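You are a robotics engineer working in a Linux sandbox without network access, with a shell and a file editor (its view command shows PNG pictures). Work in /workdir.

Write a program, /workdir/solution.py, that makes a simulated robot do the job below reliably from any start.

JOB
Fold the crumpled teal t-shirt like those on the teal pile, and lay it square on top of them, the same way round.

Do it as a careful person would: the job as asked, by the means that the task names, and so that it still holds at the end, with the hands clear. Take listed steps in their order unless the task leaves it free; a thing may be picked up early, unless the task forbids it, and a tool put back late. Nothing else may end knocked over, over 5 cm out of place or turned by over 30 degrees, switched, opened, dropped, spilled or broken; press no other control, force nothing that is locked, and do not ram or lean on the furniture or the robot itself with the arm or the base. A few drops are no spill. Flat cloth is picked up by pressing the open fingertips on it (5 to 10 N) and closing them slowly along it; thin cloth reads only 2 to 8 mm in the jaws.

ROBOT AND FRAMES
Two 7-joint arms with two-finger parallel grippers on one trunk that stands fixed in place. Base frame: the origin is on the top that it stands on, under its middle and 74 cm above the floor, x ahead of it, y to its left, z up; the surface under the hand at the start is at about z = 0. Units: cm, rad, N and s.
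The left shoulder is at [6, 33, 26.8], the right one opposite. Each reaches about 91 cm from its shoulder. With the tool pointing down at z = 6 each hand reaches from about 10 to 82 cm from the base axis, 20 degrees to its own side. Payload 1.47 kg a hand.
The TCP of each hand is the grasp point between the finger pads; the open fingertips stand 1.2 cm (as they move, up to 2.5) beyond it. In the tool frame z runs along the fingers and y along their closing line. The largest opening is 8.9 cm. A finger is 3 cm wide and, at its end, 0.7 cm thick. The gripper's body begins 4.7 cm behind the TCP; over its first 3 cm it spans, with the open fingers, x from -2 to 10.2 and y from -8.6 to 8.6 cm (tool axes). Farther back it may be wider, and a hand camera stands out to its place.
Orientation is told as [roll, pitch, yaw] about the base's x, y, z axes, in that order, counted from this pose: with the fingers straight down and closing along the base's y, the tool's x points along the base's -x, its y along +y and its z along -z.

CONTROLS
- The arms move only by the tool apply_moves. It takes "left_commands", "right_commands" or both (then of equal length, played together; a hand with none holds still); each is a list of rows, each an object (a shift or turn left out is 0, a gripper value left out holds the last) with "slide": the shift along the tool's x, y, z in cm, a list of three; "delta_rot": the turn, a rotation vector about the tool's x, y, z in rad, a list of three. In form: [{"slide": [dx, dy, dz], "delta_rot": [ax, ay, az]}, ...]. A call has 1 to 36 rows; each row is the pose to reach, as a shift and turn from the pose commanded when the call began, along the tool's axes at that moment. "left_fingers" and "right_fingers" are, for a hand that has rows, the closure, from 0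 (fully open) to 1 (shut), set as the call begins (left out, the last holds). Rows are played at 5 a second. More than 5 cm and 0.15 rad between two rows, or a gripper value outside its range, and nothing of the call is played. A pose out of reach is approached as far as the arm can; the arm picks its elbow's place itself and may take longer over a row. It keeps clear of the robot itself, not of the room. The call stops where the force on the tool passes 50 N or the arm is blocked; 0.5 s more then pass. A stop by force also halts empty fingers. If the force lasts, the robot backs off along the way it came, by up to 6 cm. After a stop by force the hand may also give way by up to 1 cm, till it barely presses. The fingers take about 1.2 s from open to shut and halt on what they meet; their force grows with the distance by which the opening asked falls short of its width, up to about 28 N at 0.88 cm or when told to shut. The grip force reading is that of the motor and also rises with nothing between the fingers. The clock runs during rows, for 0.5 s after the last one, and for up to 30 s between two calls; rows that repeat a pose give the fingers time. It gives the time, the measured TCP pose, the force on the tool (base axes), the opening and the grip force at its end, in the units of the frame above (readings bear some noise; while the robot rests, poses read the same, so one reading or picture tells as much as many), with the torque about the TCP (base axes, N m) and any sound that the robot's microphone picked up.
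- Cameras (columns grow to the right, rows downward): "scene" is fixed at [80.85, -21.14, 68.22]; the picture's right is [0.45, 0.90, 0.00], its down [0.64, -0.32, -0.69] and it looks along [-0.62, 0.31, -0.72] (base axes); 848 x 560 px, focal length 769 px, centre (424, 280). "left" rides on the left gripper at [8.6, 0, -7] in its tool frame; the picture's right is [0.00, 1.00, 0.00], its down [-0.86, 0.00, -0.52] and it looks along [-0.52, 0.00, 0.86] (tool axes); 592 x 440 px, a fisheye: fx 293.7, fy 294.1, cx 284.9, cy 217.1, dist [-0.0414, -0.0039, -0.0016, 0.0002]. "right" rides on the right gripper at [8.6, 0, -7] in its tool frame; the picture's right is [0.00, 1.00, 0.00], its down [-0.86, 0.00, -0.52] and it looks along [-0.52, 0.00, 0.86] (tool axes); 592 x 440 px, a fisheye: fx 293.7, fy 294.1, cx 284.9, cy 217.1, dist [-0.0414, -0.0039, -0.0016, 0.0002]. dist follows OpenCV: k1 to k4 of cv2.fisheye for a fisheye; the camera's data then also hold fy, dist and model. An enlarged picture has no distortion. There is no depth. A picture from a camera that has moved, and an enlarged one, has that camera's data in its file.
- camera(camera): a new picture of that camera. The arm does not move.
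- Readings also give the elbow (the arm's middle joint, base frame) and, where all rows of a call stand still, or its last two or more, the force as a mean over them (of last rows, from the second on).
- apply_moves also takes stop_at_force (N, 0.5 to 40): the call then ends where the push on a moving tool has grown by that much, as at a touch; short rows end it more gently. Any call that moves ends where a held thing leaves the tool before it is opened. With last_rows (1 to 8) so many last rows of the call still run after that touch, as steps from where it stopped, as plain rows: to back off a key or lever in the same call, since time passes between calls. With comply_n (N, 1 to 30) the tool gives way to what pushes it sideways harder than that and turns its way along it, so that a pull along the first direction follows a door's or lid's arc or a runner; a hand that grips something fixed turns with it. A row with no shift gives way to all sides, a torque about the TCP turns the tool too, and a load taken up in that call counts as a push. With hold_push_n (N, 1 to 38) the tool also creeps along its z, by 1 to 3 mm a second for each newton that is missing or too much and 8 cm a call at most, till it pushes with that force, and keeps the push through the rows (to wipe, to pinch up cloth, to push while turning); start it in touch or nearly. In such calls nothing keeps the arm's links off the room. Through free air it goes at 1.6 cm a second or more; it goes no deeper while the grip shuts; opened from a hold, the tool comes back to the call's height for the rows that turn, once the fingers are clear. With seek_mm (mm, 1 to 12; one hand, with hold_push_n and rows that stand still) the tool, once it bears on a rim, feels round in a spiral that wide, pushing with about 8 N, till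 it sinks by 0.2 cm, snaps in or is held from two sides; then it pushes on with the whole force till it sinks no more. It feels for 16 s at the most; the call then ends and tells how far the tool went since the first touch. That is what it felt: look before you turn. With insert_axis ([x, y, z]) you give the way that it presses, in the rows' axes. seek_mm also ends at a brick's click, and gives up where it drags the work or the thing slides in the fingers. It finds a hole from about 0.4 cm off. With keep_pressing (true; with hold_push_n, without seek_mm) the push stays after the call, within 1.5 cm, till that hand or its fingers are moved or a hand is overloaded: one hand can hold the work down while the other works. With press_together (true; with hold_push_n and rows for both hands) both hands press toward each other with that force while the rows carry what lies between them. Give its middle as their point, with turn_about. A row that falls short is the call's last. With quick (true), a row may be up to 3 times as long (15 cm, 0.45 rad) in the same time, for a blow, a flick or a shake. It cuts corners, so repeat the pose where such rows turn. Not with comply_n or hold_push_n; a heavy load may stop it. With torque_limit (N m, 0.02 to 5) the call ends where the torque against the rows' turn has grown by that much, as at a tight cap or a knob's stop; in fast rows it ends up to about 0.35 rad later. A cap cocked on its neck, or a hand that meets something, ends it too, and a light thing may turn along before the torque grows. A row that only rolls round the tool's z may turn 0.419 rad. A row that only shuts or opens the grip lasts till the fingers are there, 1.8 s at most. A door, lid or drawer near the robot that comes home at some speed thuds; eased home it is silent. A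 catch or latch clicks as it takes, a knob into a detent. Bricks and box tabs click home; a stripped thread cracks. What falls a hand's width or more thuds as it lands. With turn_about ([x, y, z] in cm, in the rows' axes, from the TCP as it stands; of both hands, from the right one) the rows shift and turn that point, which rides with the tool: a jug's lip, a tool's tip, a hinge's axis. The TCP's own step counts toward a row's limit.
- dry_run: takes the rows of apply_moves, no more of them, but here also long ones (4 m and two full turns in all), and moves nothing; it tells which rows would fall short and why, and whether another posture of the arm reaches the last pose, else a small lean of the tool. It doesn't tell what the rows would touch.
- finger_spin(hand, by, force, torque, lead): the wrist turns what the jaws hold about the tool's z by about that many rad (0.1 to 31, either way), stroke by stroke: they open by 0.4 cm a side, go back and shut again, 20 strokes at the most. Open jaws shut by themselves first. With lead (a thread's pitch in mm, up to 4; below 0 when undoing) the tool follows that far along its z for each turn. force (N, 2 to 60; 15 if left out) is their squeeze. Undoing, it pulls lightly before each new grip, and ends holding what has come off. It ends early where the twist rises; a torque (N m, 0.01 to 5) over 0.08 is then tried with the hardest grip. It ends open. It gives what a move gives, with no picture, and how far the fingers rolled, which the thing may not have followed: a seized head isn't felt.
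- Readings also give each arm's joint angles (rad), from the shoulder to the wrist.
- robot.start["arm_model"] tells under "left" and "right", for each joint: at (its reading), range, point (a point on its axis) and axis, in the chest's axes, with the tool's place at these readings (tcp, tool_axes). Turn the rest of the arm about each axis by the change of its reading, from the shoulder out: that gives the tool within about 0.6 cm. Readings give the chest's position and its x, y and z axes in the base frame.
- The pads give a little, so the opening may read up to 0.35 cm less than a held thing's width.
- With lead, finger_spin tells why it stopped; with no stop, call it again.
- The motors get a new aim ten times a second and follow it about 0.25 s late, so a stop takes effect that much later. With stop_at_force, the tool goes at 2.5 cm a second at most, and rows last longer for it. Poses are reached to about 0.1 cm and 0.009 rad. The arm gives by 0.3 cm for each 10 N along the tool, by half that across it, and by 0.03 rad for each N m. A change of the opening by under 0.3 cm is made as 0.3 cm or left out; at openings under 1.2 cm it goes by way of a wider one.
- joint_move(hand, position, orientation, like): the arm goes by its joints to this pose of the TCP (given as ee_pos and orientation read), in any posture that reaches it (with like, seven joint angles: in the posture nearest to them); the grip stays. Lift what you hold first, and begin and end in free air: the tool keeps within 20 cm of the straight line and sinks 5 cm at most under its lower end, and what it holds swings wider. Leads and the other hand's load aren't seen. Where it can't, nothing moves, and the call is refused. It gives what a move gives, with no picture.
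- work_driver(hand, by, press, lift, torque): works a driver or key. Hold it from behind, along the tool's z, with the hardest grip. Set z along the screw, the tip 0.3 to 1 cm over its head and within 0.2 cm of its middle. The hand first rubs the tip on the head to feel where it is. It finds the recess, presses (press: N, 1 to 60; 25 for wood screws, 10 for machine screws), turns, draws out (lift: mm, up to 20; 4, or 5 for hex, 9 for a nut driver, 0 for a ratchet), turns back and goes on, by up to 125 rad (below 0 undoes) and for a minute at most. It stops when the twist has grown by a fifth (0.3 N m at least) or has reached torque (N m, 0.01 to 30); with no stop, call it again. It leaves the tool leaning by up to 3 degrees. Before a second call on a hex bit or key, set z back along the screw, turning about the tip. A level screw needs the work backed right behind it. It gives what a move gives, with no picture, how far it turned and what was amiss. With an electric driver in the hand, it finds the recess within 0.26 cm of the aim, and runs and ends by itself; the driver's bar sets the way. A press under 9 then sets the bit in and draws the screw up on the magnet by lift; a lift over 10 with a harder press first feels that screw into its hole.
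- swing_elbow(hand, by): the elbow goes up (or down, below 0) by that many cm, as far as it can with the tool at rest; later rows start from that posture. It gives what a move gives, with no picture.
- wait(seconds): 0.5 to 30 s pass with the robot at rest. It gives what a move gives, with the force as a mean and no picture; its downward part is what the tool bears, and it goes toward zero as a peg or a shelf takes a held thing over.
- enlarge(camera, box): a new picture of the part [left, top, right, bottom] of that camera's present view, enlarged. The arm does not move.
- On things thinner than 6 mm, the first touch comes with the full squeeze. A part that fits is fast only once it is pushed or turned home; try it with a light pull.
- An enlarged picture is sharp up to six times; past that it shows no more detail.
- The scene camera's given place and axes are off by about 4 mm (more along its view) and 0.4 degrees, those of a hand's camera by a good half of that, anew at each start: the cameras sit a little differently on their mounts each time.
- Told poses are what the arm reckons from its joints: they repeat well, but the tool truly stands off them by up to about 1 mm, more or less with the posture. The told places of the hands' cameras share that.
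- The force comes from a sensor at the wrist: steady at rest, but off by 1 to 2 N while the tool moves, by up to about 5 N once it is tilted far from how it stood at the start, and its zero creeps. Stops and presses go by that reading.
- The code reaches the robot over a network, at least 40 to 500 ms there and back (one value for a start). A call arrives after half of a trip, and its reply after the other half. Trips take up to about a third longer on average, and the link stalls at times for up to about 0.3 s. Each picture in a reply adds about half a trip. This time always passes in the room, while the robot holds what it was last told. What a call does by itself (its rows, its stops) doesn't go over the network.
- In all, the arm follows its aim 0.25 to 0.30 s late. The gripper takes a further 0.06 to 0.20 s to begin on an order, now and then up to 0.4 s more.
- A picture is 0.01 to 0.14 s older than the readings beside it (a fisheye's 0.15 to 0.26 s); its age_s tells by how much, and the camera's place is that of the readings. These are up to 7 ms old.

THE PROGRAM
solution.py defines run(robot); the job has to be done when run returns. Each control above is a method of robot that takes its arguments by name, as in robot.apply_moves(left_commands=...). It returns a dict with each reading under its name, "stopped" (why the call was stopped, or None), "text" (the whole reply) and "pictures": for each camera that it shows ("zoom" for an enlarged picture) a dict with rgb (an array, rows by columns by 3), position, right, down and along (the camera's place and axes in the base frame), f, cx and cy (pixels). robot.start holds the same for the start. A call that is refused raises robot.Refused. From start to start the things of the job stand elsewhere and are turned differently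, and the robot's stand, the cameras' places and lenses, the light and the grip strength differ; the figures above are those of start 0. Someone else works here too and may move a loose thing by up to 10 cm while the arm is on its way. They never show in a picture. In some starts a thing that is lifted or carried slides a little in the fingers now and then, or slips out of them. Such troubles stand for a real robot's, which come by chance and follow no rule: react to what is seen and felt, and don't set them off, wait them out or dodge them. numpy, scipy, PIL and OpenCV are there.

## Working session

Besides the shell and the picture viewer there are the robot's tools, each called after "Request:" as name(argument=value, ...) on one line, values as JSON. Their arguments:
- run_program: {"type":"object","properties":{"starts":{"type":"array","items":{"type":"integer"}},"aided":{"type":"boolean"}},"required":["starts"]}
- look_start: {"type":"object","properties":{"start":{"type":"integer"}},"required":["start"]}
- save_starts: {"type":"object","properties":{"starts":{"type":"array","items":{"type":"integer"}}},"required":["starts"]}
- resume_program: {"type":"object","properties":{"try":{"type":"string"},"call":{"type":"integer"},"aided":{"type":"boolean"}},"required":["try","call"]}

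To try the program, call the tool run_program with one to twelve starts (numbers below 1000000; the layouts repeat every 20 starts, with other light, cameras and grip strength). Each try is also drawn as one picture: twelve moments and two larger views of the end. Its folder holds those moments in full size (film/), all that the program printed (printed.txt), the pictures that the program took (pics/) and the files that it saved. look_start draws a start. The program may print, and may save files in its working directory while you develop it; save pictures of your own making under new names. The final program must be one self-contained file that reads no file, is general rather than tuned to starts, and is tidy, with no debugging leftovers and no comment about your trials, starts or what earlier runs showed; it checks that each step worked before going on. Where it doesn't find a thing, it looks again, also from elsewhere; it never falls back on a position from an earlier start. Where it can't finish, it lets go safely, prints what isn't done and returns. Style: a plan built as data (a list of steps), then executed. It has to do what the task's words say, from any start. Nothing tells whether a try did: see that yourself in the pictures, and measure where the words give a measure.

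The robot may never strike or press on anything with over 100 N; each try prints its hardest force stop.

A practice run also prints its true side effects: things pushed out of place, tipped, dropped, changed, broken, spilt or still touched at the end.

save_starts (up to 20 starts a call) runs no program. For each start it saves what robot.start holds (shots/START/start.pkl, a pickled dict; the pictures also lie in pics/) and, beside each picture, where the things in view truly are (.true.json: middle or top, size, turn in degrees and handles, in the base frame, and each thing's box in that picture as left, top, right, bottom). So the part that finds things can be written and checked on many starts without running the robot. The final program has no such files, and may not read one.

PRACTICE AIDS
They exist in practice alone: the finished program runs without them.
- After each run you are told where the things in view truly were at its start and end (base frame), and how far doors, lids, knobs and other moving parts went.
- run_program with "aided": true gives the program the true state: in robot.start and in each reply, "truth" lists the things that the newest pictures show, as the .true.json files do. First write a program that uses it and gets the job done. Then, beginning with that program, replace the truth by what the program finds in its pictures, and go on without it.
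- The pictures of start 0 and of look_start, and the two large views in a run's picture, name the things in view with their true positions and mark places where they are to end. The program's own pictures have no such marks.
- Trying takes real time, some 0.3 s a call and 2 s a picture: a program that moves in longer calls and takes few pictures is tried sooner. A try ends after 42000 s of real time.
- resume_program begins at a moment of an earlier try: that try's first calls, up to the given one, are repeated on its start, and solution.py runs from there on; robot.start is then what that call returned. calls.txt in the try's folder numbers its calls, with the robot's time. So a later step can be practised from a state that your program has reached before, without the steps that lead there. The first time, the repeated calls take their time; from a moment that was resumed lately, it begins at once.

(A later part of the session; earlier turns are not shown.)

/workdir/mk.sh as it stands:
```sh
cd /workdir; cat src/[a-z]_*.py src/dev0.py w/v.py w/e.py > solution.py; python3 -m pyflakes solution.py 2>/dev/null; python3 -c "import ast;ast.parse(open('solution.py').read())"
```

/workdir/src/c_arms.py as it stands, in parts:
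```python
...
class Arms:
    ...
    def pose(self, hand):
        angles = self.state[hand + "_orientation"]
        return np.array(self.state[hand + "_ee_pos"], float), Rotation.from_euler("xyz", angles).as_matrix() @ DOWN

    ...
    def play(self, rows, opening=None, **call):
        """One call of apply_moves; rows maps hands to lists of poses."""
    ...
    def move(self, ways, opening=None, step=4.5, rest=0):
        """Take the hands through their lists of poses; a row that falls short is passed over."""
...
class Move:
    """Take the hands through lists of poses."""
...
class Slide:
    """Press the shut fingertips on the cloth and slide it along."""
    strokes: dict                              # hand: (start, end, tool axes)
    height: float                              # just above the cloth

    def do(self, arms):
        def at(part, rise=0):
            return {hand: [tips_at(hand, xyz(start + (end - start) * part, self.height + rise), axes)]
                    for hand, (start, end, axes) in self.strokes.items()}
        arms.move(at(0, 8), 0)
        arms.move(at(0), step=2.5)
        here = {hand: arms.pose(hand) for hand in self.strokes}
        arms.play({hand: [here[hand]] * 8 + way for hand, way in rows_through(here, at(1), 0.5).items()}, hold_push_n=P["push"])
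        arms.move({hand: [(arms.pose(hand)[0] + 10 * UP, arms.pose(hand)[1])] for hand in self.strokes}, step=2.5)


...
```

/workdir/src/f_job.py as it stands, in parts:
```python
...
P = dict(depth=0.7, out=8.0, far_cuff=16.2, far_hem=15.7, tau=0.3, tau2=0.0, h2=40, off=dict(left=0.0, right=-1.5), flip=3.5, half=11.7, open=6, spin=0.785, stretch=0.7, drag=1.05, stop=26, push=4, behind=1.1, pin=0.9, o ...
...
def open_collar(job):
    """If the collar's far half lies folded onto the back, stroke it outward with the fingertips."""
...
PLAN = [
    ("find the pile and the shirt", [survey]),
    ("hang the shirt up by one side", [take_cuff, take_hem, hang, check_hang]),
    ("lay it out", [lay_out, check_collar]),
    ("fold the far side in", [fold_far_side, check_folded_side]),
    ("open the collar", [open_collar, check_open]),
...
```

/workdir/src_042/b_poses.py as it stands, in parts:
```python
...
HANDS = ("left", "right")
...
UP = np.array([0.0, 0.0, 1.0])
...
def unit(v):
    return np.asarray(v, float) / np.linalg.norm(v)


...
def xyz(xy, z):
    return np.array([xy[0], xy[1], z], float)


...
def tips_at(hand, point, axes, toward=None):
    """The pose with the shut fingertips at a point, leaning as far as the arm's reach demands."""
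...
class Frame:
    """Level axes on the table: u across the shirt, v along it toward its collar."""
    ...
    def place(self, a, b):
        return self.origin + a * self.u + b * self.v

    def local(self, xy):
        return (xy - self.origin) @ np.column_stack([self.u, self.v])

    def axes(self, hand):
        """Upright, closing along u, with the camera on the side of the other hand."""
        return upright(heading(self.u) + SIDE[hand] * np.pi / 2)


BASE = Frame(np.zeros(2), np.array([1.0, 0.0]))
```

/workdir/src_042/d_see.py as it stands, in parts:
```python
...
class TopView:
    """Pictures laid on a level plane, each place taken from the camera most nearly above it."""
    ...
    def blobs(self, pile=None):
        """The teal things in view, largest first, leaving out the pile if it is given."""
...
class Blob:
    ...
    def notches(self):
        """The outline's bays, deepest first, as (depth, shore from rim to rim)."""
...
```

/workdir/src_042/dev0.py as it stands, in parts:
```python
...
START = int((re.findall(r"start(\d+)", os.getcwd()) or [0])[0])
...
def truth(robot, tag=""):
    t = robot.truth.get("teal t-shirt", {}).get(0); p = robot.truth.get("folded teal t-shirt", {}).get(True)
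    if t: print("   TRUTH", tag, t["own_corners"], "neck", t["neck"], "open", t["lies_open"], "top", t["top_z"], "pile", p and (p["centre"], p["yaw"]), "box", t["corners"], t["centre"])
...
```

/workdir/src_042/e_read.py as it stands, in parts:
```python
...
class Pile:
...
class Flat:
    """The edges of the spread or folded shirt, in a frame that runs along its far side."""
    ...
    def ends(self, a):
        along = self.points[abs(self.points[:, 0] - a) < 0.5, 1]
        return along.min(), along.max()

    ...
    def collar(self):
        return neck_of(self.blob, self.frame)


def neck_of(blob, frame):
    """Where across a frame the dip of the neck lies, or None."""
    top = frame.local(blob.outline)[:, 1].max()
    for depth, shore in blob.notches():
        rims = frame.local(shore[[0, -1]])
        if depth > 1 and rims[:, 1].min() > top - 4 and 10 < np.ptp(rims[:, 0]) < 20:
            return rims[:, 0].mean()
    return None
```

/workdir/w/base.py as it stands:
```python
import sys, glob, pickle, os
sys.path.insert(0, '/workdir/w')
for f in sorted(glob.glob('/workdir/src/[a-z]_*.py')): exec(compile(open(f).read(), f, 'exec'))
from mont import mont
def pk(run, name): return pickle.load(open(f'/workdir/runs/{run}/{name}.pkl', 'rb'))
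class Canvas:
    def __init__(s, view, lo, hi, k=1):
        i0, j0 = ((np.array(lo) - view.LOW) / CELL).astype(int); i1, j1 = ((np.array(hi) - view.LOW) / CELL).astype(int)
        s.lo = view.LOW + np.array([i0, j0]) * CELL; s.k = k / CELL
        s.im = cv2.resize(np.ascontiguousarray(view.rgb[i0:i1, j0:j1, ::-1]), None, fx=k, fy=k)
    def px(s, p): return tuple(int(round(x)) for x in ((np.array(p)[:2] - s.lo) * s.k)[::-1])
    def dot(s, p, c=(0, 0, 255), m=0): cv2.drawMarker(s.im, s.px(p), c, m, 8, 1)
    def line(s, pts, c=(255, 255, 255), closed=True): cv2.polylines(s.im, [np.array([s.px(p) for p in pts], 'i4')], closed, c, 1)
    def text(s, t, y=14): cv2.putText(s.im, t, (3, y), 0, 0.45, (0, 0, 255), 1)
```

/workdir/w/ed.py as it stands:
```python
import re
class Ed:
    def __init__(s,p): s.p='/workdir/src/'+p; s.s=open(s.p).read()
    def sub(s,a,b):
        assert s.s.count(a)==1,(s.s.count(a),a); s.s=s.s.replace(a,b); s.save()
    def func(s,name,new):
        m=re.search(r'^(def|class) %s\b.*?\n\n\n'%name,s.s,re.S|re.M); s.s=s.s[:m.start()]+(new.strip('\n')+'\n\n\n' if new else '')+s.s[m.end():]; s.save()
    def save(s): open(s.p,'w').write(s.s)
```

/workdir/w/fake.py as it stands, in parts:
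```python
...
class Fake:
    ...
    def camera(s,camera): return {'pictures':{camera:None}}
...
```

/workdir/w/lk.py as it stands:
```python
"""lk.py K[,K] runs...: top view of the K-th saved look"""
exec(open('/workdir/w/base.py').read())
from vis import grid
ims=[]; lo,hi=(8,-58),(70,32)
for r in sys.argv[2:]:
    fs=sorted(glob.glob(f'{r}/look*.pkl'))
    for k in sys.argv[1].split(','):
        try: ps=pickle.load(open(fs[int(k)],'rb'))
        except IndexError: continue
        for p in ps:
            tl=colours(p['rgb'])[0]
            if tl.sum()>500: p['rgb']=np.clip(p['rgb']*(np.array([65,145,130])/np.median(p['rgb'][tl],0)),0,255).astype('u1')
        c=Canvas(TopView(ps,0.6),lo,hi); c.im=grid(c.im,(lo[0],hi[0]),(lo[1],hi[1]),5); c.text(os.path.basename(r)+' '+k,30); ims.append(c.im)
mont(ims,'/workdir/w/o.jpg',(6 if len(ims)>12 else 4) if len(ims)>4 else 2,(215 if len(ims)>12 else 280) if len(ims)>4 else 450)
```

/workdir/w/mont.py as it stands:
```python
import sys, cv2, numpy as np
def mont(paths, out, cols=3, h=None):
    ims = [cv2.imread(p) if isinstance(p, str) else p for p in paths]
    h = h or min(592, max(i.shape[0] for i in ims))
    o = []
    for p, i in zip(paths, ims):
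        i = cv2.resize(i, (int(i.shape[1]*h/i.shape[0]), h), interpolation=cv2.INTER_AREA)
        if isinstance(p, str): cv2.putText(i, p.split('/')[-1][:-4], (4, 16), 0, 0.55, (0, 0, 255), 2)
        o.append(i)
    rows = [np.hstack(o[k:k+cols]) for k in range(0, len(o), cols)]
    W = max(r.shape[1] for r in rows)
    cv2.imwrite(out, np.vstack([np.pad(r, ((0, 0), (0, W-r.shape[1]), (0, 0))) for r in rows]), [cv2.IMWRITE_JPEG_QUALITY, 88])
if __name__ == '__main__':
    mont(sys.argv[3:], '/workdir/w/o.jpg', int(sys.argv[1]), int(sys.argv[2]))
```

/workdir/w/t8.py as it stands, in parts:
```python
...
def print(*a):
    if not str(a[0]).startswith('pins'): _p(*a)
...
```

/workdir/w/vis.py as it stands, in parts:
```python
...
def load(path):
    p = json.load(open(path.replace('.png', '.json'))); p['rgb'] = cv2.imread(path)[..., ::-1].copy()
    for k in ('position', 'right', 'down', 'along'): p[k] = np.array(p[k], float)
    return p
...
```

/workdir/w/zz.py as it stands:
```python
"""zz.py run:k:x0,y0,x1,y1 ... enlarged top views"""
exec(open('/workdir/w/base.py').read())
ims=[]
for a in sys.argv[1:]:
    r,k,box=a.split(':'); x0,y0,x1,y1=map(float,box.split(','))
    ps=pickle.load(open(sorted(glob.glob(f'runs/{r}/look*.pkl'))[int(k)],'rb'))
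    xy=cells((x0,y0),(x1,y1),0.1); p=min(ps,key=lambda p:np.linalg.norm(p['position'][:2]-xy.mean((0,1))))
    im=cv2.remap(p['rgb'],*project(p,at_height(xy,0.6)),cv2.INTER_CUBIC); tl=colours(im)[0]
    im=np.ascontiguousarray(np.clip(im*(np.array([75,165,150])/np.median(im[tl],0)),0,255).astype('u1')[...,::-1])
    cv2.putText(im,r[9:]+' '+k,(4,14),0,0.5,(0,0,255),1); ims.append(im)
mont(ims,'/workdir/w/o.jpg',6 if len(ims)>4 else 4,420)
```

View /workdir/w/o.jpg

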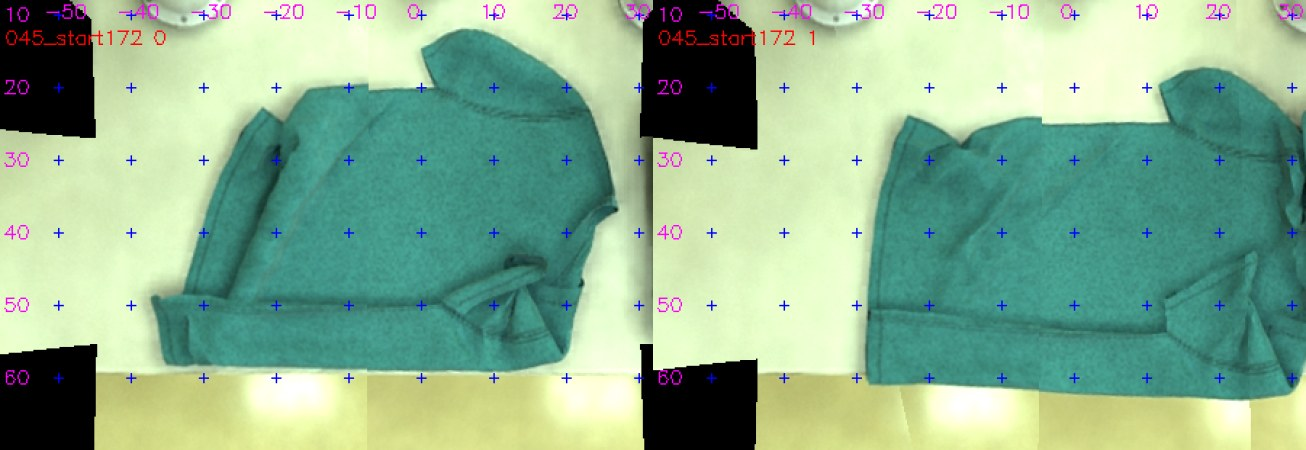

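```bash
cd /workdir; cat > w/x.py <<'E'
from ed import Ed
e=Ed('f_job.py')
e.func('open_collar','''def open_collar(job):
    """If the collar's far half lies folded onto the back, hold the shirt and stroke the fold out."""
    flat = job.flat
    if flat.collar() is not None:
        return []
    frame = flat.frame
    a = np.clip(flat.points[np.argmax(flat.points[:, 1]), 0] + 13, -12, -6)
    b = flat.ends(a)[1]
    print("open", a, b)
    pin = frame.place(a - 6, b - 32)
    return [Slide({"left": (frame.place(a - 0.7, b - 2.8), frame.place(a + 1.7, 1.5), frame.axes("left")),
                   "right": (pin, pin, frame.axes("right"))}, 1.5)]
''')
E
(cd w; python3 x.py); sh mk.sh
```

```text
(no output)
```

Request:
resume_program(try="040_start172", call=48, aided=true)

```text
start 172: the program ran to its end; ended at 172 s after 41 calls; force stops 0; side effects: none; picture: runs/046_start172/film.png
truly, at the start (base frame, cm): teal t-shirt middle [43.6, -1.8, 2.0], its own corners (two of the hem, then the upper outer ends) [[56.6, 0.2, 0.2], [52.4, 3.2, 0.2], [51.9, -0.1, 0.5], [47.2, 4.3, 6.8]], the middle of its top edge [40.2, -26.3, 0.8], 26% lying open; folded teal t-shirt middle [37.0, 44.9, 2.9], turned 91.0 degrees
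truly, at the end (base frame, cm): teal t-shirt middle [39.9, -5.0, 0.6], its own corners (two of the hem, then the upper outer ends) [[51.5, -40.6, 1.2], [22.5, -38.1, 0.2], [17.2, 8.0, 0.1], [39.7, 12.8, 0.7]], the middle of its top edge [41.7, 19.6, 2.6], 69% lying open; folded teal t-shirt middle [37.0, 44.9, 2.9], turned 91.0 degrees; folded teal t-shirt middle [36.4, 45.7, 0.9], turned 89.0 degrees
FLAW the hem is curled
```

```bash
cd /workdir; grep -v "TRUTH" runs/046*/log.txt | sed 's/ o[-0-9.,]*//g; s/ j[-0-9.,]* e[-0-9,]*//g' | cut -c1-250 | head -24; python3 w/lk.py 0,1,2,3,4,5 runs/046*
```

```text
== check_folded_side
#1 t=98 apply 41.0,21.2,38.0 F1.5,-0.8,0.0 w8.88 g0 | 41.0,-36.1,38.0 F-0.4,-0.1,0.7 w8.88 g0
flat Frame(origin=array([58.57, 26.6 ]), u=array([ 1.  , -0.01])) len 59.9 med 58.6 collar None sides [[-38.5, -3.1], [-44.4, 0.4], [-45.2, 0.2], [-37.7, 0.3], [-37.6, -0.0], [-32.7, -0.1], [-9.5, -0.3]]
==pen_collar
open -8.764538953465362 -5.470263382802058
#4 t=102 apply 49.1,18.5,11.9 F-0.4,0.0,-0.3 w0.0 g16 | 43.4,-10.7,11.9 F-0.1,-0.2,0.3 w0.0 g14
#5 t=103 apply 49.0,18.5,4.0 F-0.2,0.4,-0.5 w0.0 g16 | 43.5,-10.8,4.0 F-0.1,-0.2,0.1 w0.0 g13
#6 t=110 apply 51.6,28.1,2.7 F-0.5,-1.3,3.0 w0.0 g16 | 43.5,-10.8,2.7 F-0.1,0.5,3.2 w0.0 g13
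#7 t=112 apply 51.6,28.1,12.6 F0.3,0.2,-0.2 w0.0 g16 | 43.5,-10.8,12.6 F-0.1,-0.2,0.0 w0.0 g13
== check_open
#8 t=114 apply 43.3,22.5,38.0 F2.1,-0.4,-0.2 w8.88 g0 | 43.4,-34.8,38.0 F-0.4,0.1,0.7 w8.88 g0
== take_far_side
#11 t=118 apply 57.0,21.8,7.7 F0.5,0.3,-0.3 w4.4 g0 | 57.2,-32.2,7.7 F-0.1,0.2,0.2 w4.35 g0
#14 t=122 apply 57.2,21.7,2.8 F0.0,0.3,0.7 w4.4 g0 | 57.3,-32.2,2.8 F0.1,0.0,0.3 w4.35 g0
#15 t=124 apply 57.2,21.8,3.0 F-0.4,0.0,4.3 w0.43 g24 | 57.4,-32.2,2.9 F-1.0,-0.3,3.9 w0.41 g25
#16 t=128 apply 21.9,19.4,42.3 F0.4,-0.7,-0.9 w0.43 g25 | 21.6,-33.7,42.0 F-0.2,0.5,-0.5 w0.41 g24
#17 t=129 apply 21.9,19.8,42.3 F0.4,-0.5,-0.7 w0.43 g25 | 21.5,-34.2,42.1 F0.0,0.4,-0.1 w0.41 g25
#18 t=130 apply 22.0,20.4,42.3 F0.8,-0.7,-1.1 w0.43 g25 | 21.6,-34.6,42.1 F-0.1,0.6,-0.1 w0.41 g25
#19 t=131 apply 21.9,20.9,42.3 F0.4,-0.8,-0.8 w0.43 g25 | 21.6,-35.1,42.0 F-0.3,0.7,-0.2 w0.41 g25
#20 t=132 apply 21.9,21.3,42.3 F0.8,-1.5,-0.6 w0.43 g25 | 21.6,-35.6,42.0 F-0.2,1.4,-0.4 w0.41 g25
== lay_again
#21 t=136 apply 57.2,19.3,3.8 F0.9,-0.4,-0.5 w0.41 g25 | 57.2,-36.9,4.0 F-0.5,0.6,0.4 w0.41 g25
#22 t=139 apply 57.2,19.3,3.8 F1.0,0.0,-0.5 w3.12 g0 | 57.2,-36.9,3.9 F-0.1,0.2,0.6 w3.12 g0
#23 t=140 apply 59.0,19.2,15.3 F1.2,0.2,-0.7 w3.12 g0 | 59.1,-36.8,15.3 F-0.4,0.2,0.1 w3.12 g0
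```

View /workdir/w/o.jpg

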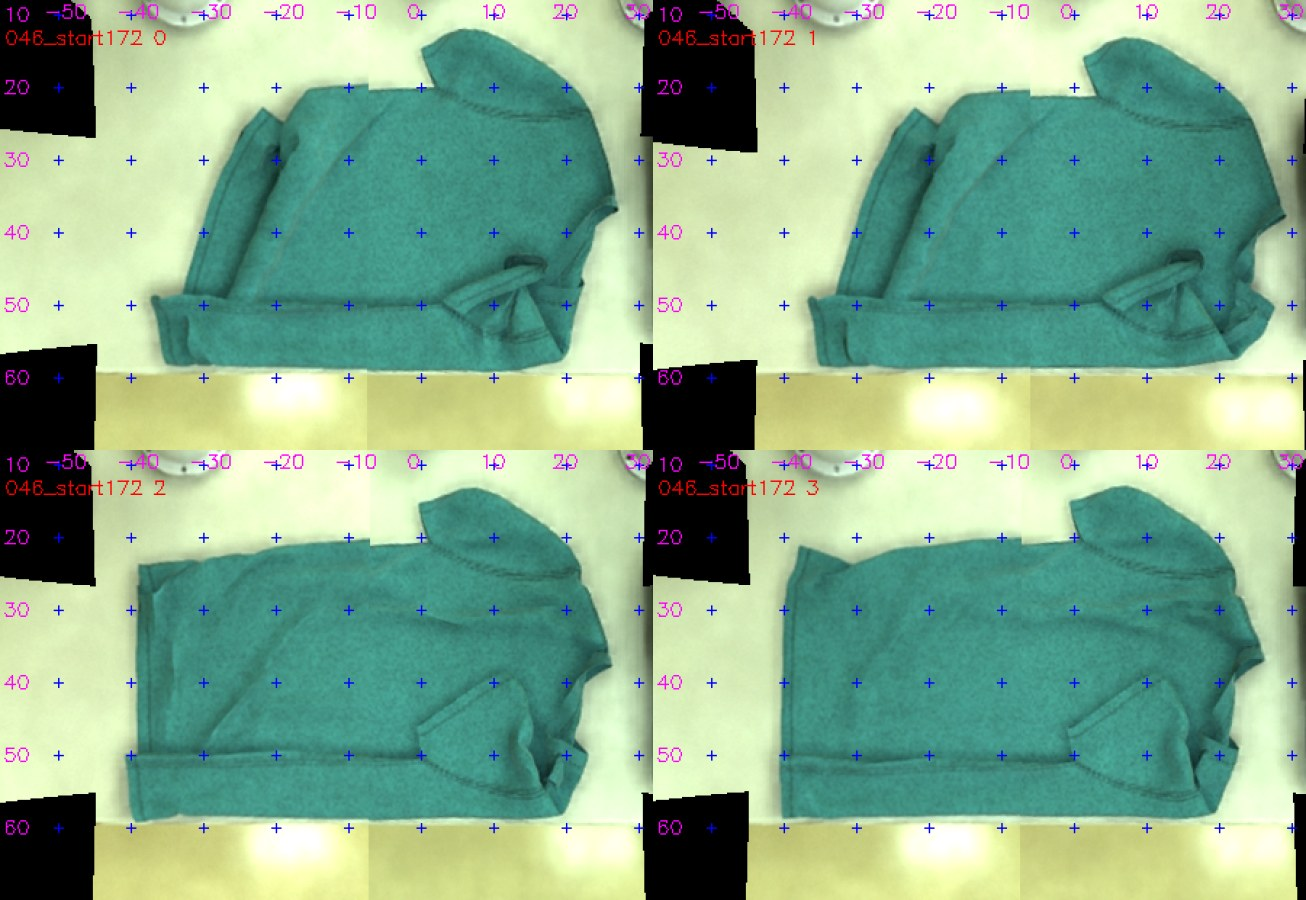

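```bash
cd /workdir; python3 w/zz.py 046_start172:0:32,8,60,30 046_start172:1:32,8,60,30 046_start172:2:32,8,60,30 046_start172:3:32,8,60,30 044_start172:0:32,8,60,30
```

```text
(no output)
```

View /workdir/w/o.jpg

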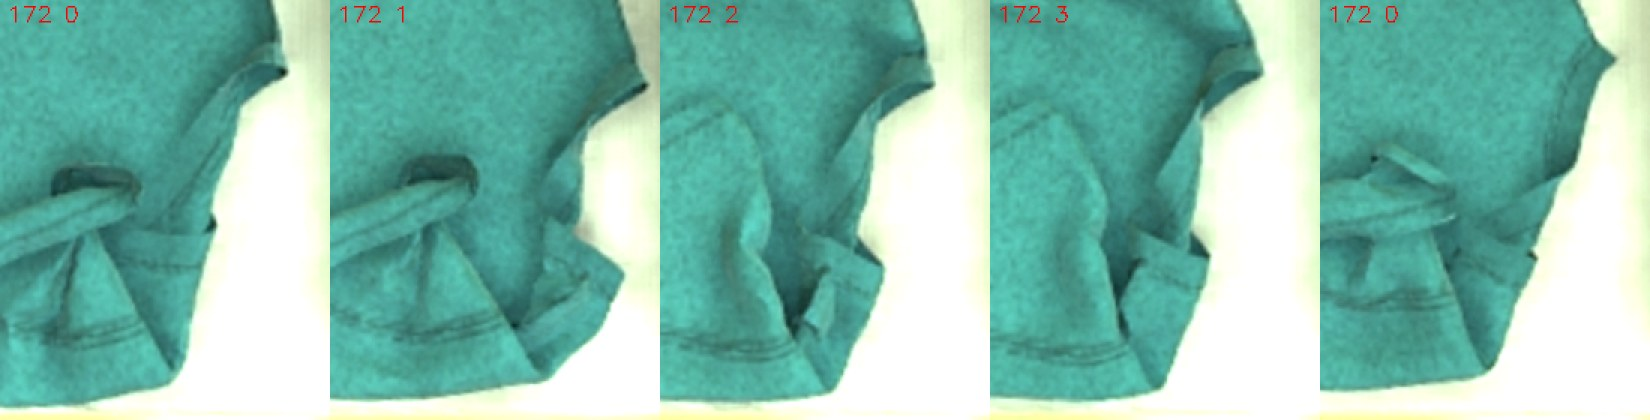

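```bash
cd /workdir; cat > w/v.py <<'E'
def vary():
    P["push"] = (3, 5)[START % 2]
@dataclass
class Shake:
    way: np.ndarray
    def do(self, arms):
        beats = [1, 1, 0, 0] * 3 + [0] * 8
        arms.play({hand: [(arms.pose(hand)[0] + beat * self.way, arms.pose(hand)[1]) for beat in beats] for hand in HANDS}, quick=True)
def shakes(job):
    up = {hand: [(job.arms.pose(hand)[0] + 9 * UP, job.arms.pose(hand)[1])] for hand in HANDS}
    class T:
        def do(s, arms): arms.robot.camera(camera="scene"); truth(arms.robot, "shake")
    return [Move(up, rest=5), T(), Shake(10 * UP), T(), Shake(np.array([-8., 0, 0])), T(), Shake(np.array([0, -10., 0])), T()]
def resume(job):
    PLAN[:] = [("", [shakes])] + PLAN[2:4]
    job.bench.origin[0] = 42.9; job.span = 54.86
E
sh mk.sh
```

```text
(no output)
```

Request:
resume_program(try="040_start172", call=33, aided=true)

```text
start 172: the program ran to its end; ended at 81 s after 18 calls; force stops 0; side effects: none; picture: runs/047_start172/film.png
truly, at the start (base frame, cm): teal t-shirt middle [43.6, -1.8, 2.0], its own corners (two of the hem, then the upper outer ends) [[56.6, 0.2, 0.2], [52.4, 3.2, 0.2], [51.9, -0.1, 0.5], [47.2, 4.3, 6.8]], the middle of its top edge [40.2, -26.3, 0.8], 26% lying open; folded teal t-shirt middle [37.0, 44.9, 2.9], turned 91.0 degrees
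truly, at the end (base frame, cm): teal t-shirt middle [40.0, -4.5, 0.9], its own corners (two of the hem, then the upper outer ends) [[49.7, -40.0, 1.3], [26.3, -22.7, 3.8], [16.9, 6.3, 0.1], [42.9, 15.1, 5.0]], the middle of its top edge [41.2, 19.9, 3.3], 62% lying open; folded teal t-shirt middle [37.0, 44.9, 2.9], turned 91.0 degrees; folded teal t-shirt middle [36.4, 45.7, 0.9], turned 89.0 degrees
```

```bash
cd /workdir; grep -v "^#" runs/047*/log.txt | cut -c1-150 | head -24; python3 w/lk.py 0 runs/047*; cp w/o.jpg w/o1.jpg; python3 w/mont.py 3 340 runs/047*/pics/*scene.png w/o1.jpg
```

```text
== shakes
   TRUTH shake [[37.5, -37.5, 58.3], [33.9, -37.0, 14.8], [34.0, -2.1, 0.4], [37.2, 19.9, 60.3]] neck [34.4, 10.2, 24.6] open 0.1 top 61.3 pile None b
   TRUTH shake [[37.5, -37.5, 58.3], [34.0, -37.1, 14.7], [34.0, -2.1, 0.4], [37.2, 19.9, 60.3]] neck [33.6, 10.9, 24.6] open 0.11 top 61.3 pile None 
   TRUTH shake [[37.5, -37.5, 58.3], [30.9, -35.6, 14.7], [34.0, -1.0, 0.4], [37.2, 19.9, 60.2]] neck [33.7, 10.9, 24.5] open 0.11 top 61.3 pile None 
   TRUTH shake [[37.7, -42.0, 58.1], [34.7, -39.9, 14.1], [33.9, -3.5, 0.4], [37.1, 18.7, 60.1]] neck [32.3, 8.9, 25.1] open 0.11 top 61.1 pile None b
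   TRUTH  [[37.7, -42.0, 58.1], [34.7, -39.9, 14.1], [33.9, -3.5, 0.4], [37.1, 18.7, 60.1]] neck [32.3, 8.9, 25.1] open 0.11 top 61.1 pile None box [[
== lay_out
== check_collar
collar at None
   TRUTH  [[59.5, -39.8, 7.7], [26.3, -22.7, 3.8], [16.9, 6.3, 0.1], [59.2, 16.0, 16.4]] neck [41.2, 19.7, 3.3] open 0.66 top 16.4 pile ([37.0, 44.9, 
== fold_far_side
== check_folded_side
flat Frame(origin=array([56.86, 25.6 ]), u=array([1.  , 0.02])) len 61.9 med 61.3 collar None sides [[-37.2, -4.2], [-42.9, 0.3], [-42.8, 0.2], [-37.2
   TRUTH  [[49.7, -40.0, 1.3], [26.3, -22.7, 3.8], [16.9, 6.3, 0.1], [42.9, 15.1, 5.0]] neck [41.2, 19.9, 3.3] open 0.62 top 5.2 pile ([37.0, 44.9, 2.
```

View /workdir/w/o.jpg

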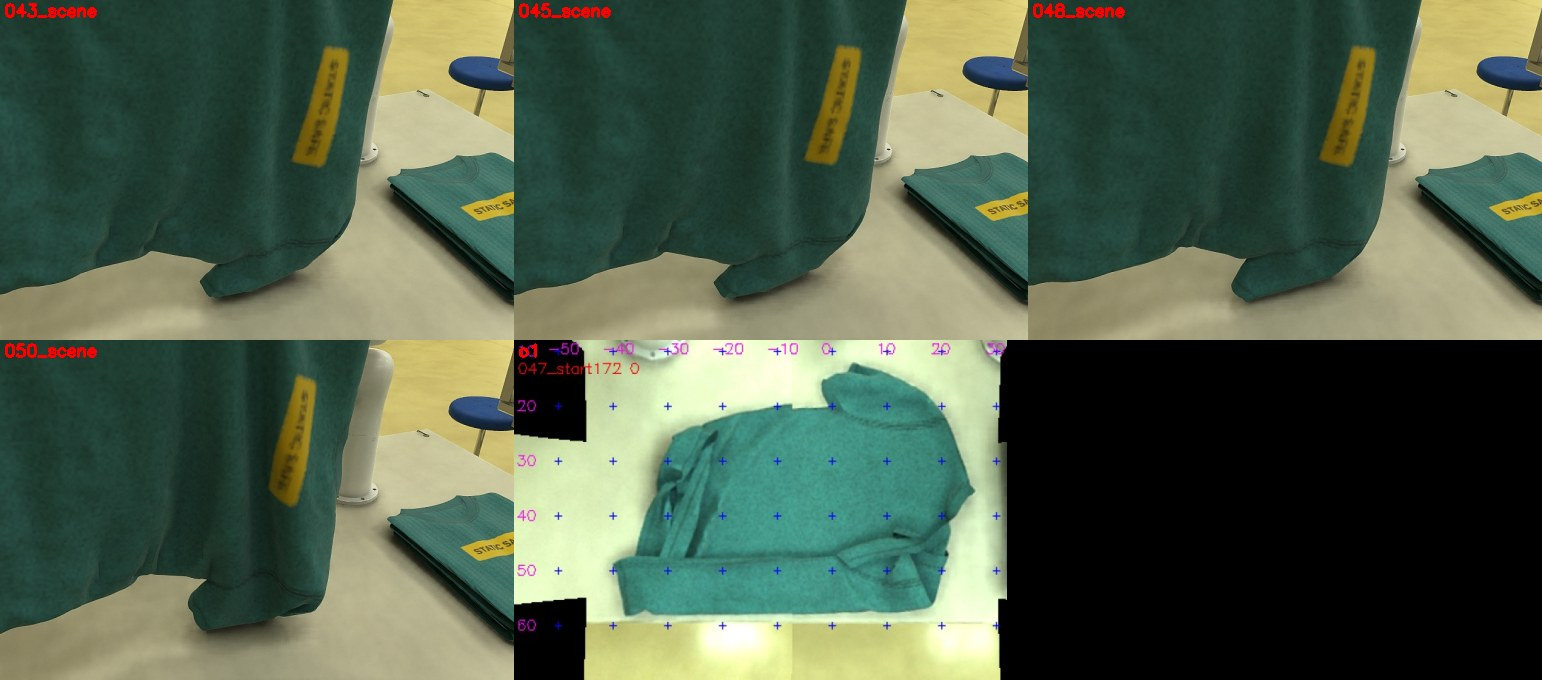

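```bash
cd /workdir; cat > w/nk.py <<'E'
exec(open('/workdir/w/base.py').read())
from multiprocessing import Pool
LAY = {1: (42, 35), 4: (47, 50), 7: (47, 35), 8: (42, 50), 16: (42, 50), 19: (42, 50), 11: (42, 45), 12: (37, 45), 18: (47, 50)}
def one(r):
    c=np.array(LAY.get(int(r[-3:])%20,(47,45)),float); pile=Pile(Frame(c,BASE.u),35,27.8,3.8); bench=Frame(np.array([43.5,min(c[1]-19.4,26)]),BASE.u)
    o=r[5:8]+r[-4:]
    for f in sorted(glob.glob(r+'/look*.pkl'))[1:5]:
        try: fl=Flat(TopView(pickle.load(open(f,'rb')),0.6).blobs(pile)[0],bench)
        except Exception: continue
        o+=' |'
        for d,s in fl.blob.notches():
            rims=fl.frame.local(s[[0,-1]])
            if d>1 and rims[:,1].min()>fl.top-5 and 8<np.ptp(rims[:,0]): o+=' %.1f %.1f %.1f'%(d,*np.ptp(rims,0))
    return o
with Pool(4) as p: print('\n'.join(p.map(one,sorted(glob.glob('runs/039*')+glob.glob('runs/04[06]*')))))
E
python3 w/nk.py; nproc
```

```text
039t140 | 1.8 15.6 0.6 | 2.1 15.4 0.5 | 2.1 14.6 0.2 | 2.1 15.0 0.2
039t141 | 2.1 15.4 0.1 | 2.1 15.6 0.8 | 2.2 15.2 0.6 | 2.1 15.4 0.6
039t142 | 2.0 15.4 0.6 | 2.2 15.6 0.3 | 2.3 14.8 0.1 | 2.3 14.8 0.2
039t143 | 1.6 15.4 0.9 | 1.8 15.6 1.3 | 1.9 15.6 1.1 | 1.8 15.6 1.2
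039t144 | 2.0 15.2 0.3 | 2.1 15.0 0.2 | 2.2 14.8 0.1 | 2.1 15.0 0.1
039t146 | 1.6 15.6 0.9 | 1.9 15.6 1.2 | 1.8 15.4 1.0 | 1.9 15.4 1.1
039t147 | 1.7 15.0 0.3 | 1.9 15.0 0.1 | 2.0 15.2 0.2 | 2.0 15.2 0.3
039t148 | 1.6 15.4 1.7 | 2.1 15.2 0.9 | 2.1 15.0 1.0 | 2.0 15.0 0.8
039t151 | 1.9 15.2 0.4 | 2.0 15.2 0.6 | 2.1 15.2 0.6 | 2.1 15.2 0.6
039t152 | | 1.7 19.2 5.0
039t153 | 1.8 15.8 0.8 | 2.0 15.8 1.0 | 1.9 15.0 0.9 | 1.9 15.2 0.9
039t159 | 1.8 15.8 0.0 | 2.1 15.2 0.4 | 2.2 15.0 0.5 | 2.2 15.0 0.5
040t160 | 2.0 15.2 0.1 | 2.1 15.2 0.0 | 2.2 15.0 0.2 | 2.2 14.8 0.1
040t161 | 1.7 15.6 0.2 | 2.0 15.6 0.1 | 2.2 15.4 0.2 | 2.0 15.4 0.1
040t162 | 1.7 15.4 0.5 | 2.2 15.4 0.7 | 2.2 15.0 0.3 | 2.2 15.0 0.3
040t163 | 1.9 15.4 0.6 | 2.1 15.4 0.8 | 2.1 15.0 0.5 | 2.2 15.0 0.5
040t164 | 1.5 15.1 1.3 | 2.0 15.0 0.1 | 2.1 15.4 0.4 | 2.1 14.8 0.1
040t167 | 1.6 15.6 1.4 | 1.7 15.4 1.4 | 1.8 15.2 1.3 | 1.7 15.4 1.3
040t168 | 1.5 15.2 0.6 | 2.3 15.2 0.5 | 2.3 15.0 0.2 | 2.3 15.0 0.2
040t169 | 2.1 15.4 0.2 | 2.2 15.2 0.4 | 2.2 14.8 0.3 | 2.4 15.0 0.3
040t170 | 1.6 15.2 0.2 | 1.9 15.4 0.1 | 1.9 14.8 0.1 | 2.1 15.2 0.3
040t172 | |
040t173 | 1.6 15.4 0.9 | 2.1 15.6 0.7 | 2.2 15.0 0.8 | 2.2 15.0 0.8
040t179 | 2.0 14.6 0.0 | 2.1 15.0 0.1 | 2.3 15.2 0.3 | 2.1 14.8 0.1
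046t172 | 4.0 12.6 1.2 | 3.0 13.0 2.9 | 3.3 13.4 3.4 1.2 9.6 3.4
2
```

```bash
cd /workdir; cat > w/x.py <<'E'
from ed import Ed
e=Ed('f_job.py')
e.func('open_collar','''def open_collar(job):
    """If the collar's far half lies folded onto the back, hold the shirt and stroke the fold out.

    The first stroke draws it from under the folded side; the next ones begin behind its tip.
    """
    flat, bench = job.flat, job.bench
    if flat.collar() is not None:
        return []
    frame = flat.frame
    a = np.clip(flat.points[np.argmax(flat.points[:, 1]), 0] + 12, -13, -7)
    start = frame.place(a - 1, flat.top - 9) if job.attempt else frame.place(a, flat.ends(a)[1] - 3)
    end, pin = bench.place(bench.local(start)[0] + 2.5, 2.3), frame.place(a - 5, flat.top - 36)
    print("open", start, end)
    return [Slide({"left": (start, end, frame.axes("left")), "right": (pin, pin - 3 * frame.v, frame.axes("right"))}, 1.5, 1.5)]
''')
e=Ed('c_arms.py')
e.sub('''# just above the cloth
''','''# just above the cloth
    opening: float = 0
''')
e.sub('arms.move(at(0, 8), 0)','arms.move(at(0, 8), self.opening)')
e=Ed('e_read.py')
e.sub('if depth > 1 and rims[:, 1].min() > top - 4 and 10 < np.ptp(rims[:, 0]) < 20:','if 1 < depth < 3.2 and rims[:, 1].min() > top - 2.8 and 13.8 < np.ptp(rims[:, 0]) < 17.5:')
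E
(cd w; python3 x.py); cat > w/v.py <<'E'
def vary():
    P["push"] = (3, 5)[START % 2]
def resume(job):
    PLAN[:] = [("", [check_folded_side])] + PLAN[4:6]
    job.bench.origin[0] = 42.9
E
sh mk.sh
```

```text
(no output)
```

Request:
resume_program(try="040_start172", call=48, aided=true)

```text
start 172: the program ran to its end; ended at 130 s after 16 calls; force stops 1, the hardest at 57 N; side effects: shirt is still touched; picture: runs/048_start172/film.png
truly, at the start (base frame, cm): teal t-shirt middle [43.6, -1.8, 2.0], its own corners (two of the hem, then the upper outer ends) [[56.6, 0.2, 0.2], [52.4, 3.2, 0.2], [51.9, -0.1, 0.5], [47.2, 4.3, 6.8]], the middle of its top edge [40.2, -26.3, 0.8], 26% lying open; folded teal t-shirt middle [37.0, 44.9, 2.9], turned 91.0 degrees
truly, at the end (base frame, cm): teal t-shirt middle [40.1, -6.1, 8.9], its own corners (two of the hem, then the upper outer ends) [[46.8, -34.9, 0.2], [23.7, -22.6, 1.5], [28.6, 1.3, 1.0], [44.2, 2.0, 25.1]], the middle of its top edge [38.7, 18.1, 22.9], 31% lying open; folded teal t-shirt middle [37.0, 44.9, 2.9], turned 91.0 degrees; folded teal t-shirt middle [36.4, 45.7, 0.9], turned 89.0 degrees
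FLAW the collar lies folded over
TROUBLE check_open a move was stopped: stopped in row 6 (right hand): the force on the tool passed its limit at 57 N (the readings are from after the stop); the commanded pose is now the measured one
```

Request:
resume_program(try="035_start122", call=44, aided=true)

```text
start 122: the program ran to its end; ended at 99 s after 16 calls; force stops 1, the hardest at 54 N; side effects: none; picture: runs/049_start122/film.png
truly, at the start (base frame, cm): teal t-shirt middle [48.5, 1.2, 2.0], its own corners (two of the hem, then the upper outer ends) [[61.0, 5.4, 0.2], [56.3, 7.6, 0.2], [56.4, 4.4, 0.5], [51.0, 7.8, 6.8]], the middle of its top edge [49.3, -23.5, 0.8], 26% lying open; folded teal t-shirt middle [47.0, 45.0, 2.9], turned 91.0 degrees
truly, at the end (base frame, cm): teal t-shirt middle [44.2, 4.6, 2.0], its own corners (two of the hem, then the upper outer ends) [[52.1, -10.1, 2.5], [36.0, 0.4, 3.9], [34.0, -3.8, 0.1], [55.5, 12.9, 1.2]], the middle of its top edge [40.9, 26.3, 0.2], 31% lying open; folded teal t-shirt middle [47.0, 45.0, 2.9], turned 91.0 degrees; folded teal t-shirt middle [46.4, 45.7, 0.9], turned 89.0 degrees
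FLAW the collar lies folded over
TROUBLE check_open a move was stopped: stopped in row 9 (left hand): the force on the tool passed its limit at 54 N (the readings are from after the stop); the commanded pose is now the measured one
```

```bash
cd /workdir; cat runs/04[89]*/log.txt | grep -v "^#\|TRUTH\|==" | cut -c1-120 | head -24; python3 w/lk.py 0,1,2,3,4,5 runs/048* runs/049*
```

```text
flat Frame(origin=array([58.57, 26.6 ]), u=array([ 1.  , -0.01])) len 59.9 med 58.6 collar None sides [[-38.5, -3.1], [-
open [48.73 18.6 ] [51.23 27.9 ]
FLAW the collar lies folded over
open [49.38 17.36] [51.88 27.9 ]
TROUBLE a move was stopped: stopped in row 6 (right hand): the force on the tool passed its limit at 57 N (the readings 
flat Frame(origin=array([59.55, 26.6 ]), u=array([ 1.  , -0.02])) len 61.6 med 62.1 collar None sides [[-37.4, -7.2], [-
open [49.84 18.19] [52.34 27.9 ]
FLAW the collar lies folded over
open [50.48 16.58] [52.98 27.9 ]
TROUBLE a move was stopped: stopped in row 9 (left hand): the force on the tool passed its limit at 54 N (the readings a
```

View /workdir/w/o.jpg

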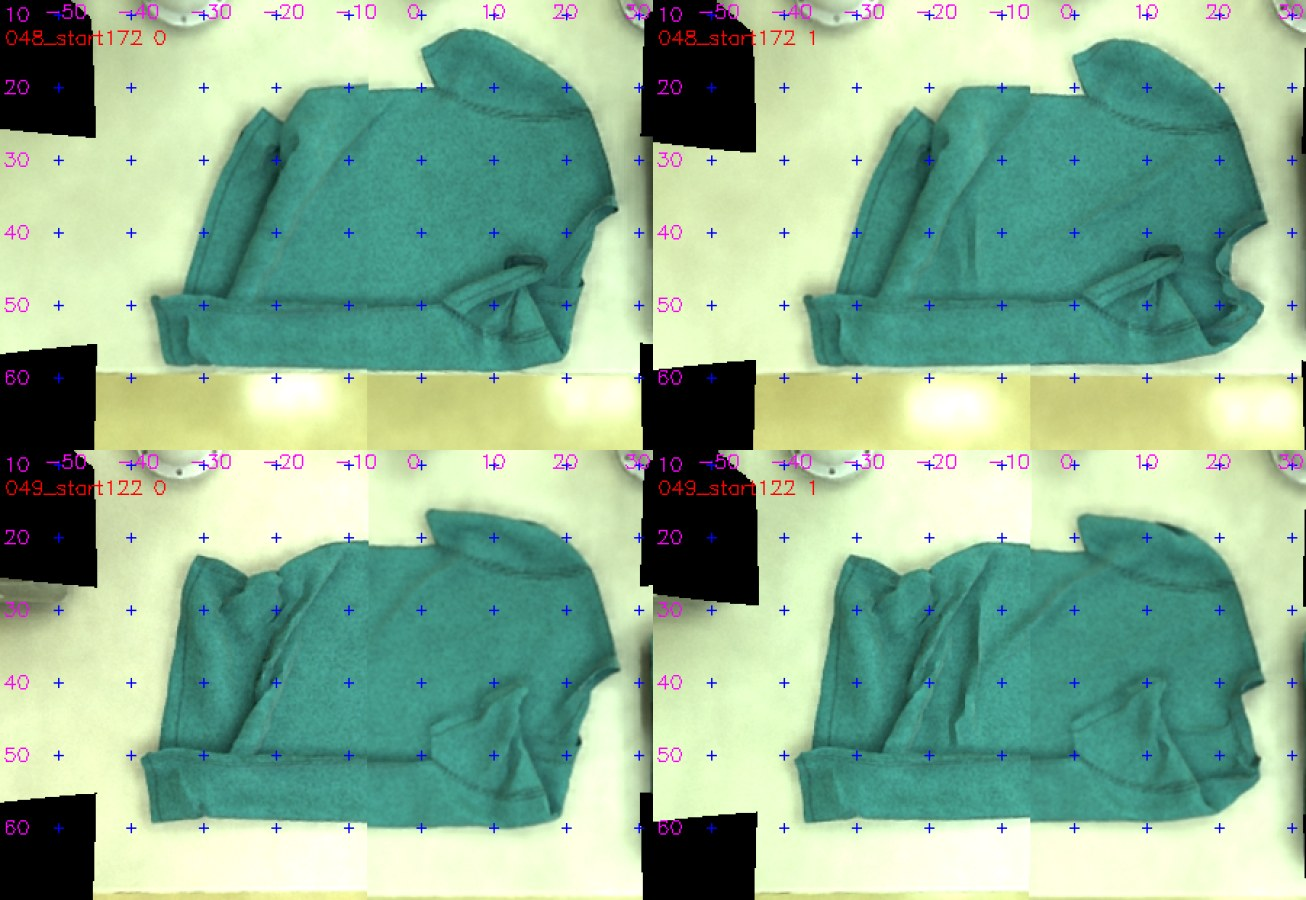

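```bash
cd /workdir; for r in 048 049; do grep "^#" runs/$r*/log.txt | tail -9 | sed 's/ o[-0-9.,]*//g; s/ j[-0-9.,]* e[-0-9,]*//g' | cut -c1-170; done; python3 w/mont.py 4 330 runs/048*/film/{08,09,10,11}* runs/049*/film/{08,09,10,11}*
```

```text
#5 t=103 apply 48.8,18.6,3.9 F-0.3,0.2,0.1 w1.48 g0 | 43.5,-9.6,3.9 F-0.2,-0.3,0.1 w1.44 g0
#6 t=110 apply 51.2,27.9,2.8 F-0.1,-0.4,0.8 w1.48 g0 | 43.5,-12.3,2.8 F-0.1,2.3,3.2 w1.44 g0
#7 t=111 apply 51.2,27.9,12.7 F0.4,0.2,-0.3 w1.48 g0 | 43.5,-12.4,12.7 F0.1,-0.3,0.4 w1.44 g0
#8 t=114 apply 43.3,22.6,38.0 F2.0,-0.5,-0.2 w8.88 g0 | 43.2,-34.9,38.1 F-0.7,0.0,0.7 w8.88 g0
#11 t=118 apply 49.2,17.3,12.0 F0.1,0.0,-0.3 w1.44 g0 | 45.8,-9.7,11.9 F-0.1,0.0,0.3 w1.48 g0
#12 t=119 apply 49.4,17.4,4.0 F0.0,0.4,-0.4 w1.44 g0 | 45.7,-9.8,4.0 F-0.4,-0.1,0.1 w1.48 g0
#13 t=126 apply 51.8,26.9,2.8 F-2.4,-14.8,3.5 w1.48 g1 | 46.0,-11.8,2.8 F1.6,13.1,1.3 w1.48 g0
#14 t=128 apply 51.6,27.0,12.6 F-1.2,-12.2,-0.7 w1.48 g1 | 45.9,-11.9,12.7 F1.4,12.3,-0.2 w1.48 g0
#15 t=130 apply 46.0,20.4,27.4 F-1.0,-26.1,-2.5 w8.83 g0 | 43.7,-22.5,27.5 F0.5,28.3,-0.2 w8.04 g0 stops so far: 1, the hardest at 57 N stopped in row 6 (right hand): the
#5 t=71 apply 49.8,18.2,4.0 F0.0,0.1,0.0 w1.51 g0 | 44.3,-9.5,3.9 F0.0,0.2,0.1 w1.47 g0
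#6 t=78 apply 52.3,28.0,2.7 F-0.2,0.2,0.2 w1.51 g0 | 44.2,-12.4,2.8 F-0.2,1.6,3.1 w1.47 g0
#7 t=80 apply 52.3,27.9,12.6 F-0.3,0.1,0.0 w1.51 g0 | 44.2,-12.5,12.7 F0.0,0.2,-0.2 w1.47 g0
#8 t=82 apply 43.9,22.6,38.1 F0.3,-0.2,0.1 w8.88 g0 | 43.8,-34.8,38.0 F-0.3,0.4,-0.1 w8.88 g0
#11 t=86 apply 50.5,16.6,11.9 F-0.2,0.1,0.4 w1.51 g0 | 46.3,-10.4,11.9 F0.3,0.2,0.2 w1.47 g0
#12 t=87 apply 50.5,16.6,4.1 F-0.2,0.3,0.5 w1.51 g0 | 46.4,-10.4,4.0 F0.1,0.3,0.2 w1.47 g0
#13 t=94 apply 52.9,27.2,2.8 F-2.1,-11.4,3.4 w1.47 g0 | 46.5,-12.9,2.9 F1.0,9.9,2.0 w1.51 g1
#14 t=96 apply 52.9,27.5,12.6 F-1.3,-5.8,0.0 w1.47 g0 | 46.5,-13.1,12.7 F1.0,6.0,-0.3 w1.47 g0
#15 t=99 apply 43.4,19.6,35.9 F1.5,1.1,0.8 w8.84 g0 | 43.9,-32.1,36.1 F-0.5,-1.2,2.4 w8.88 g0 stops so far: 1, the hardest at 54 N stopped in row 9 (left hand): the force
```

View /workdir/w/o.jpg

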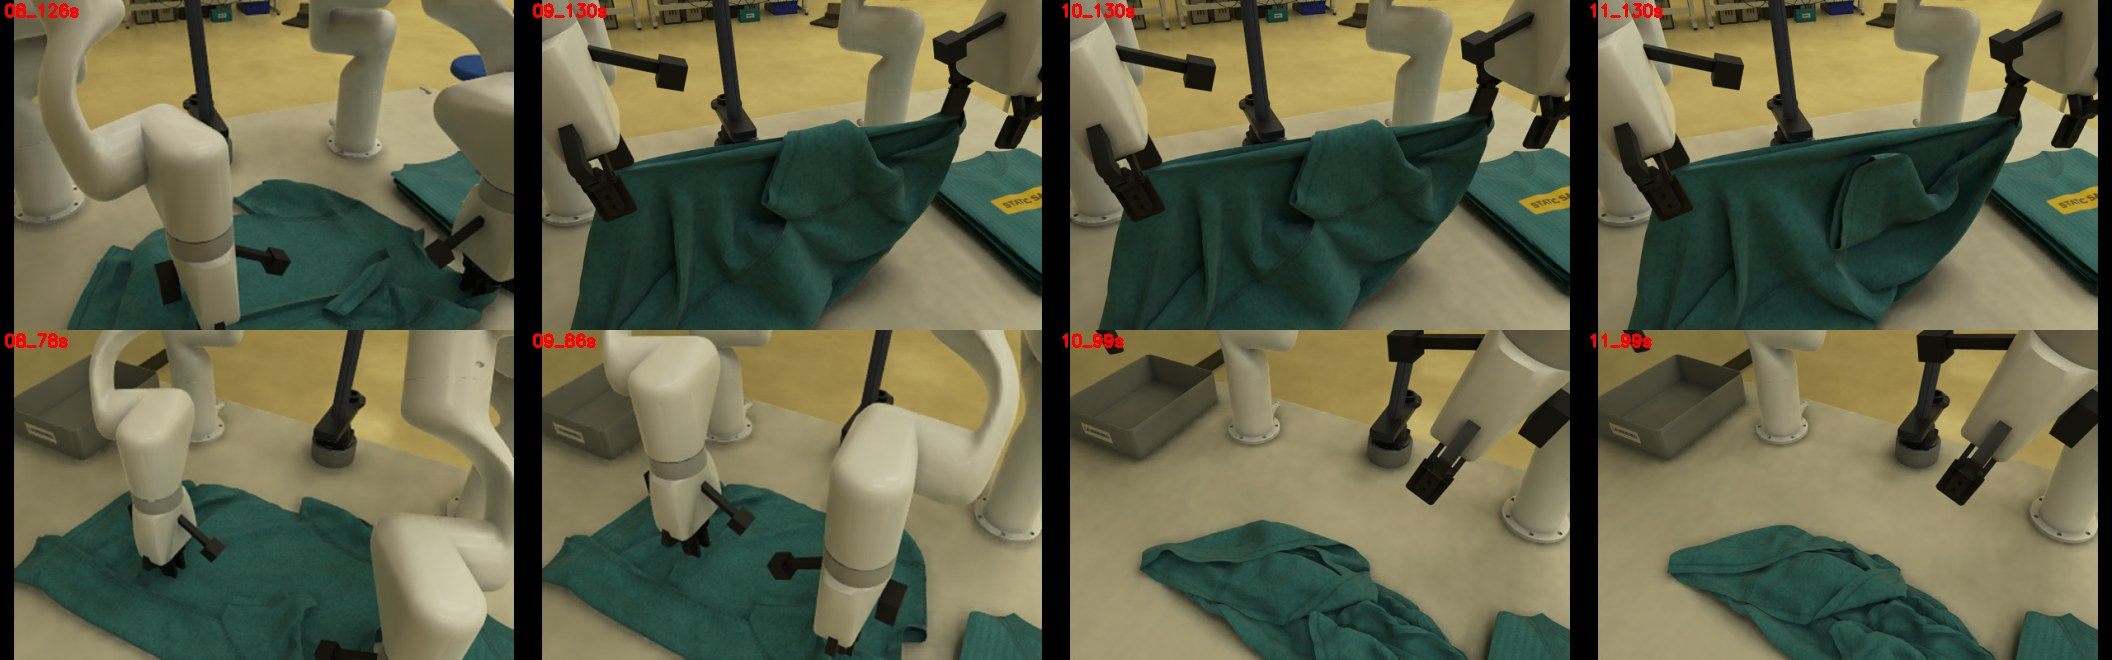

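```bash
cd /workdir; cat > w/x.py <<'E'
from ed import Ed
e=Ed('f_job.py')
e.func('open_collar','''def open_collar(job):
    """If the collar's far half lies folded onto the back, slide it from under the folded side and tip it over."""
    flat, bench = job.flat, job.bench
    if flat.collar() is not None:
        return []
    frame, axes = flat.frame, flat.frame.axes("left")
    a = np.clip(flat.points[np.argmax(flat.points[:, 1]), 0] + 12.5, -12, -8)
    flap, pin = frame.place(a, flat.ends(a)[1] - 3), frame.place(a - 5, flat.top - 36)
    end = bench.place(bench.local(flap)[0] + 1.5, min(bench.local(frame.place(0, flat.top))[1] + 2, 2.5))
    print("open", flap, end)
    slide = Slide({"left": (flap, flap + 7 * unit(end - flap), axes), "right": (pin, pin, frame.axes("right"))}, 1.5)
    behind, low = frame.place(a, flat.top - 9), 1.1 - 0.2 * job.attempt
    way = [tips_at("left", xyz(place, z), axes) for place, z in ((behind, 8), (behind, low + 0.2), (end, low - 0.2), (end, 10))]
    return [slide] * (job.attempt == 0) + [Move({"left": way[:1]}, 1.5), Move({"left": way[1:]}, step=1.5)]
''')
e=Ed('c_arms.py')
e.sub('''    opening: float = 0

''','\n')
e.sub('arms.move(at(0, 8), self.opening)','arms.move(at(0, 8), 0)')
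E
(cd w; python3 x.py); sh mk.sh
```

```text
(no output)
```

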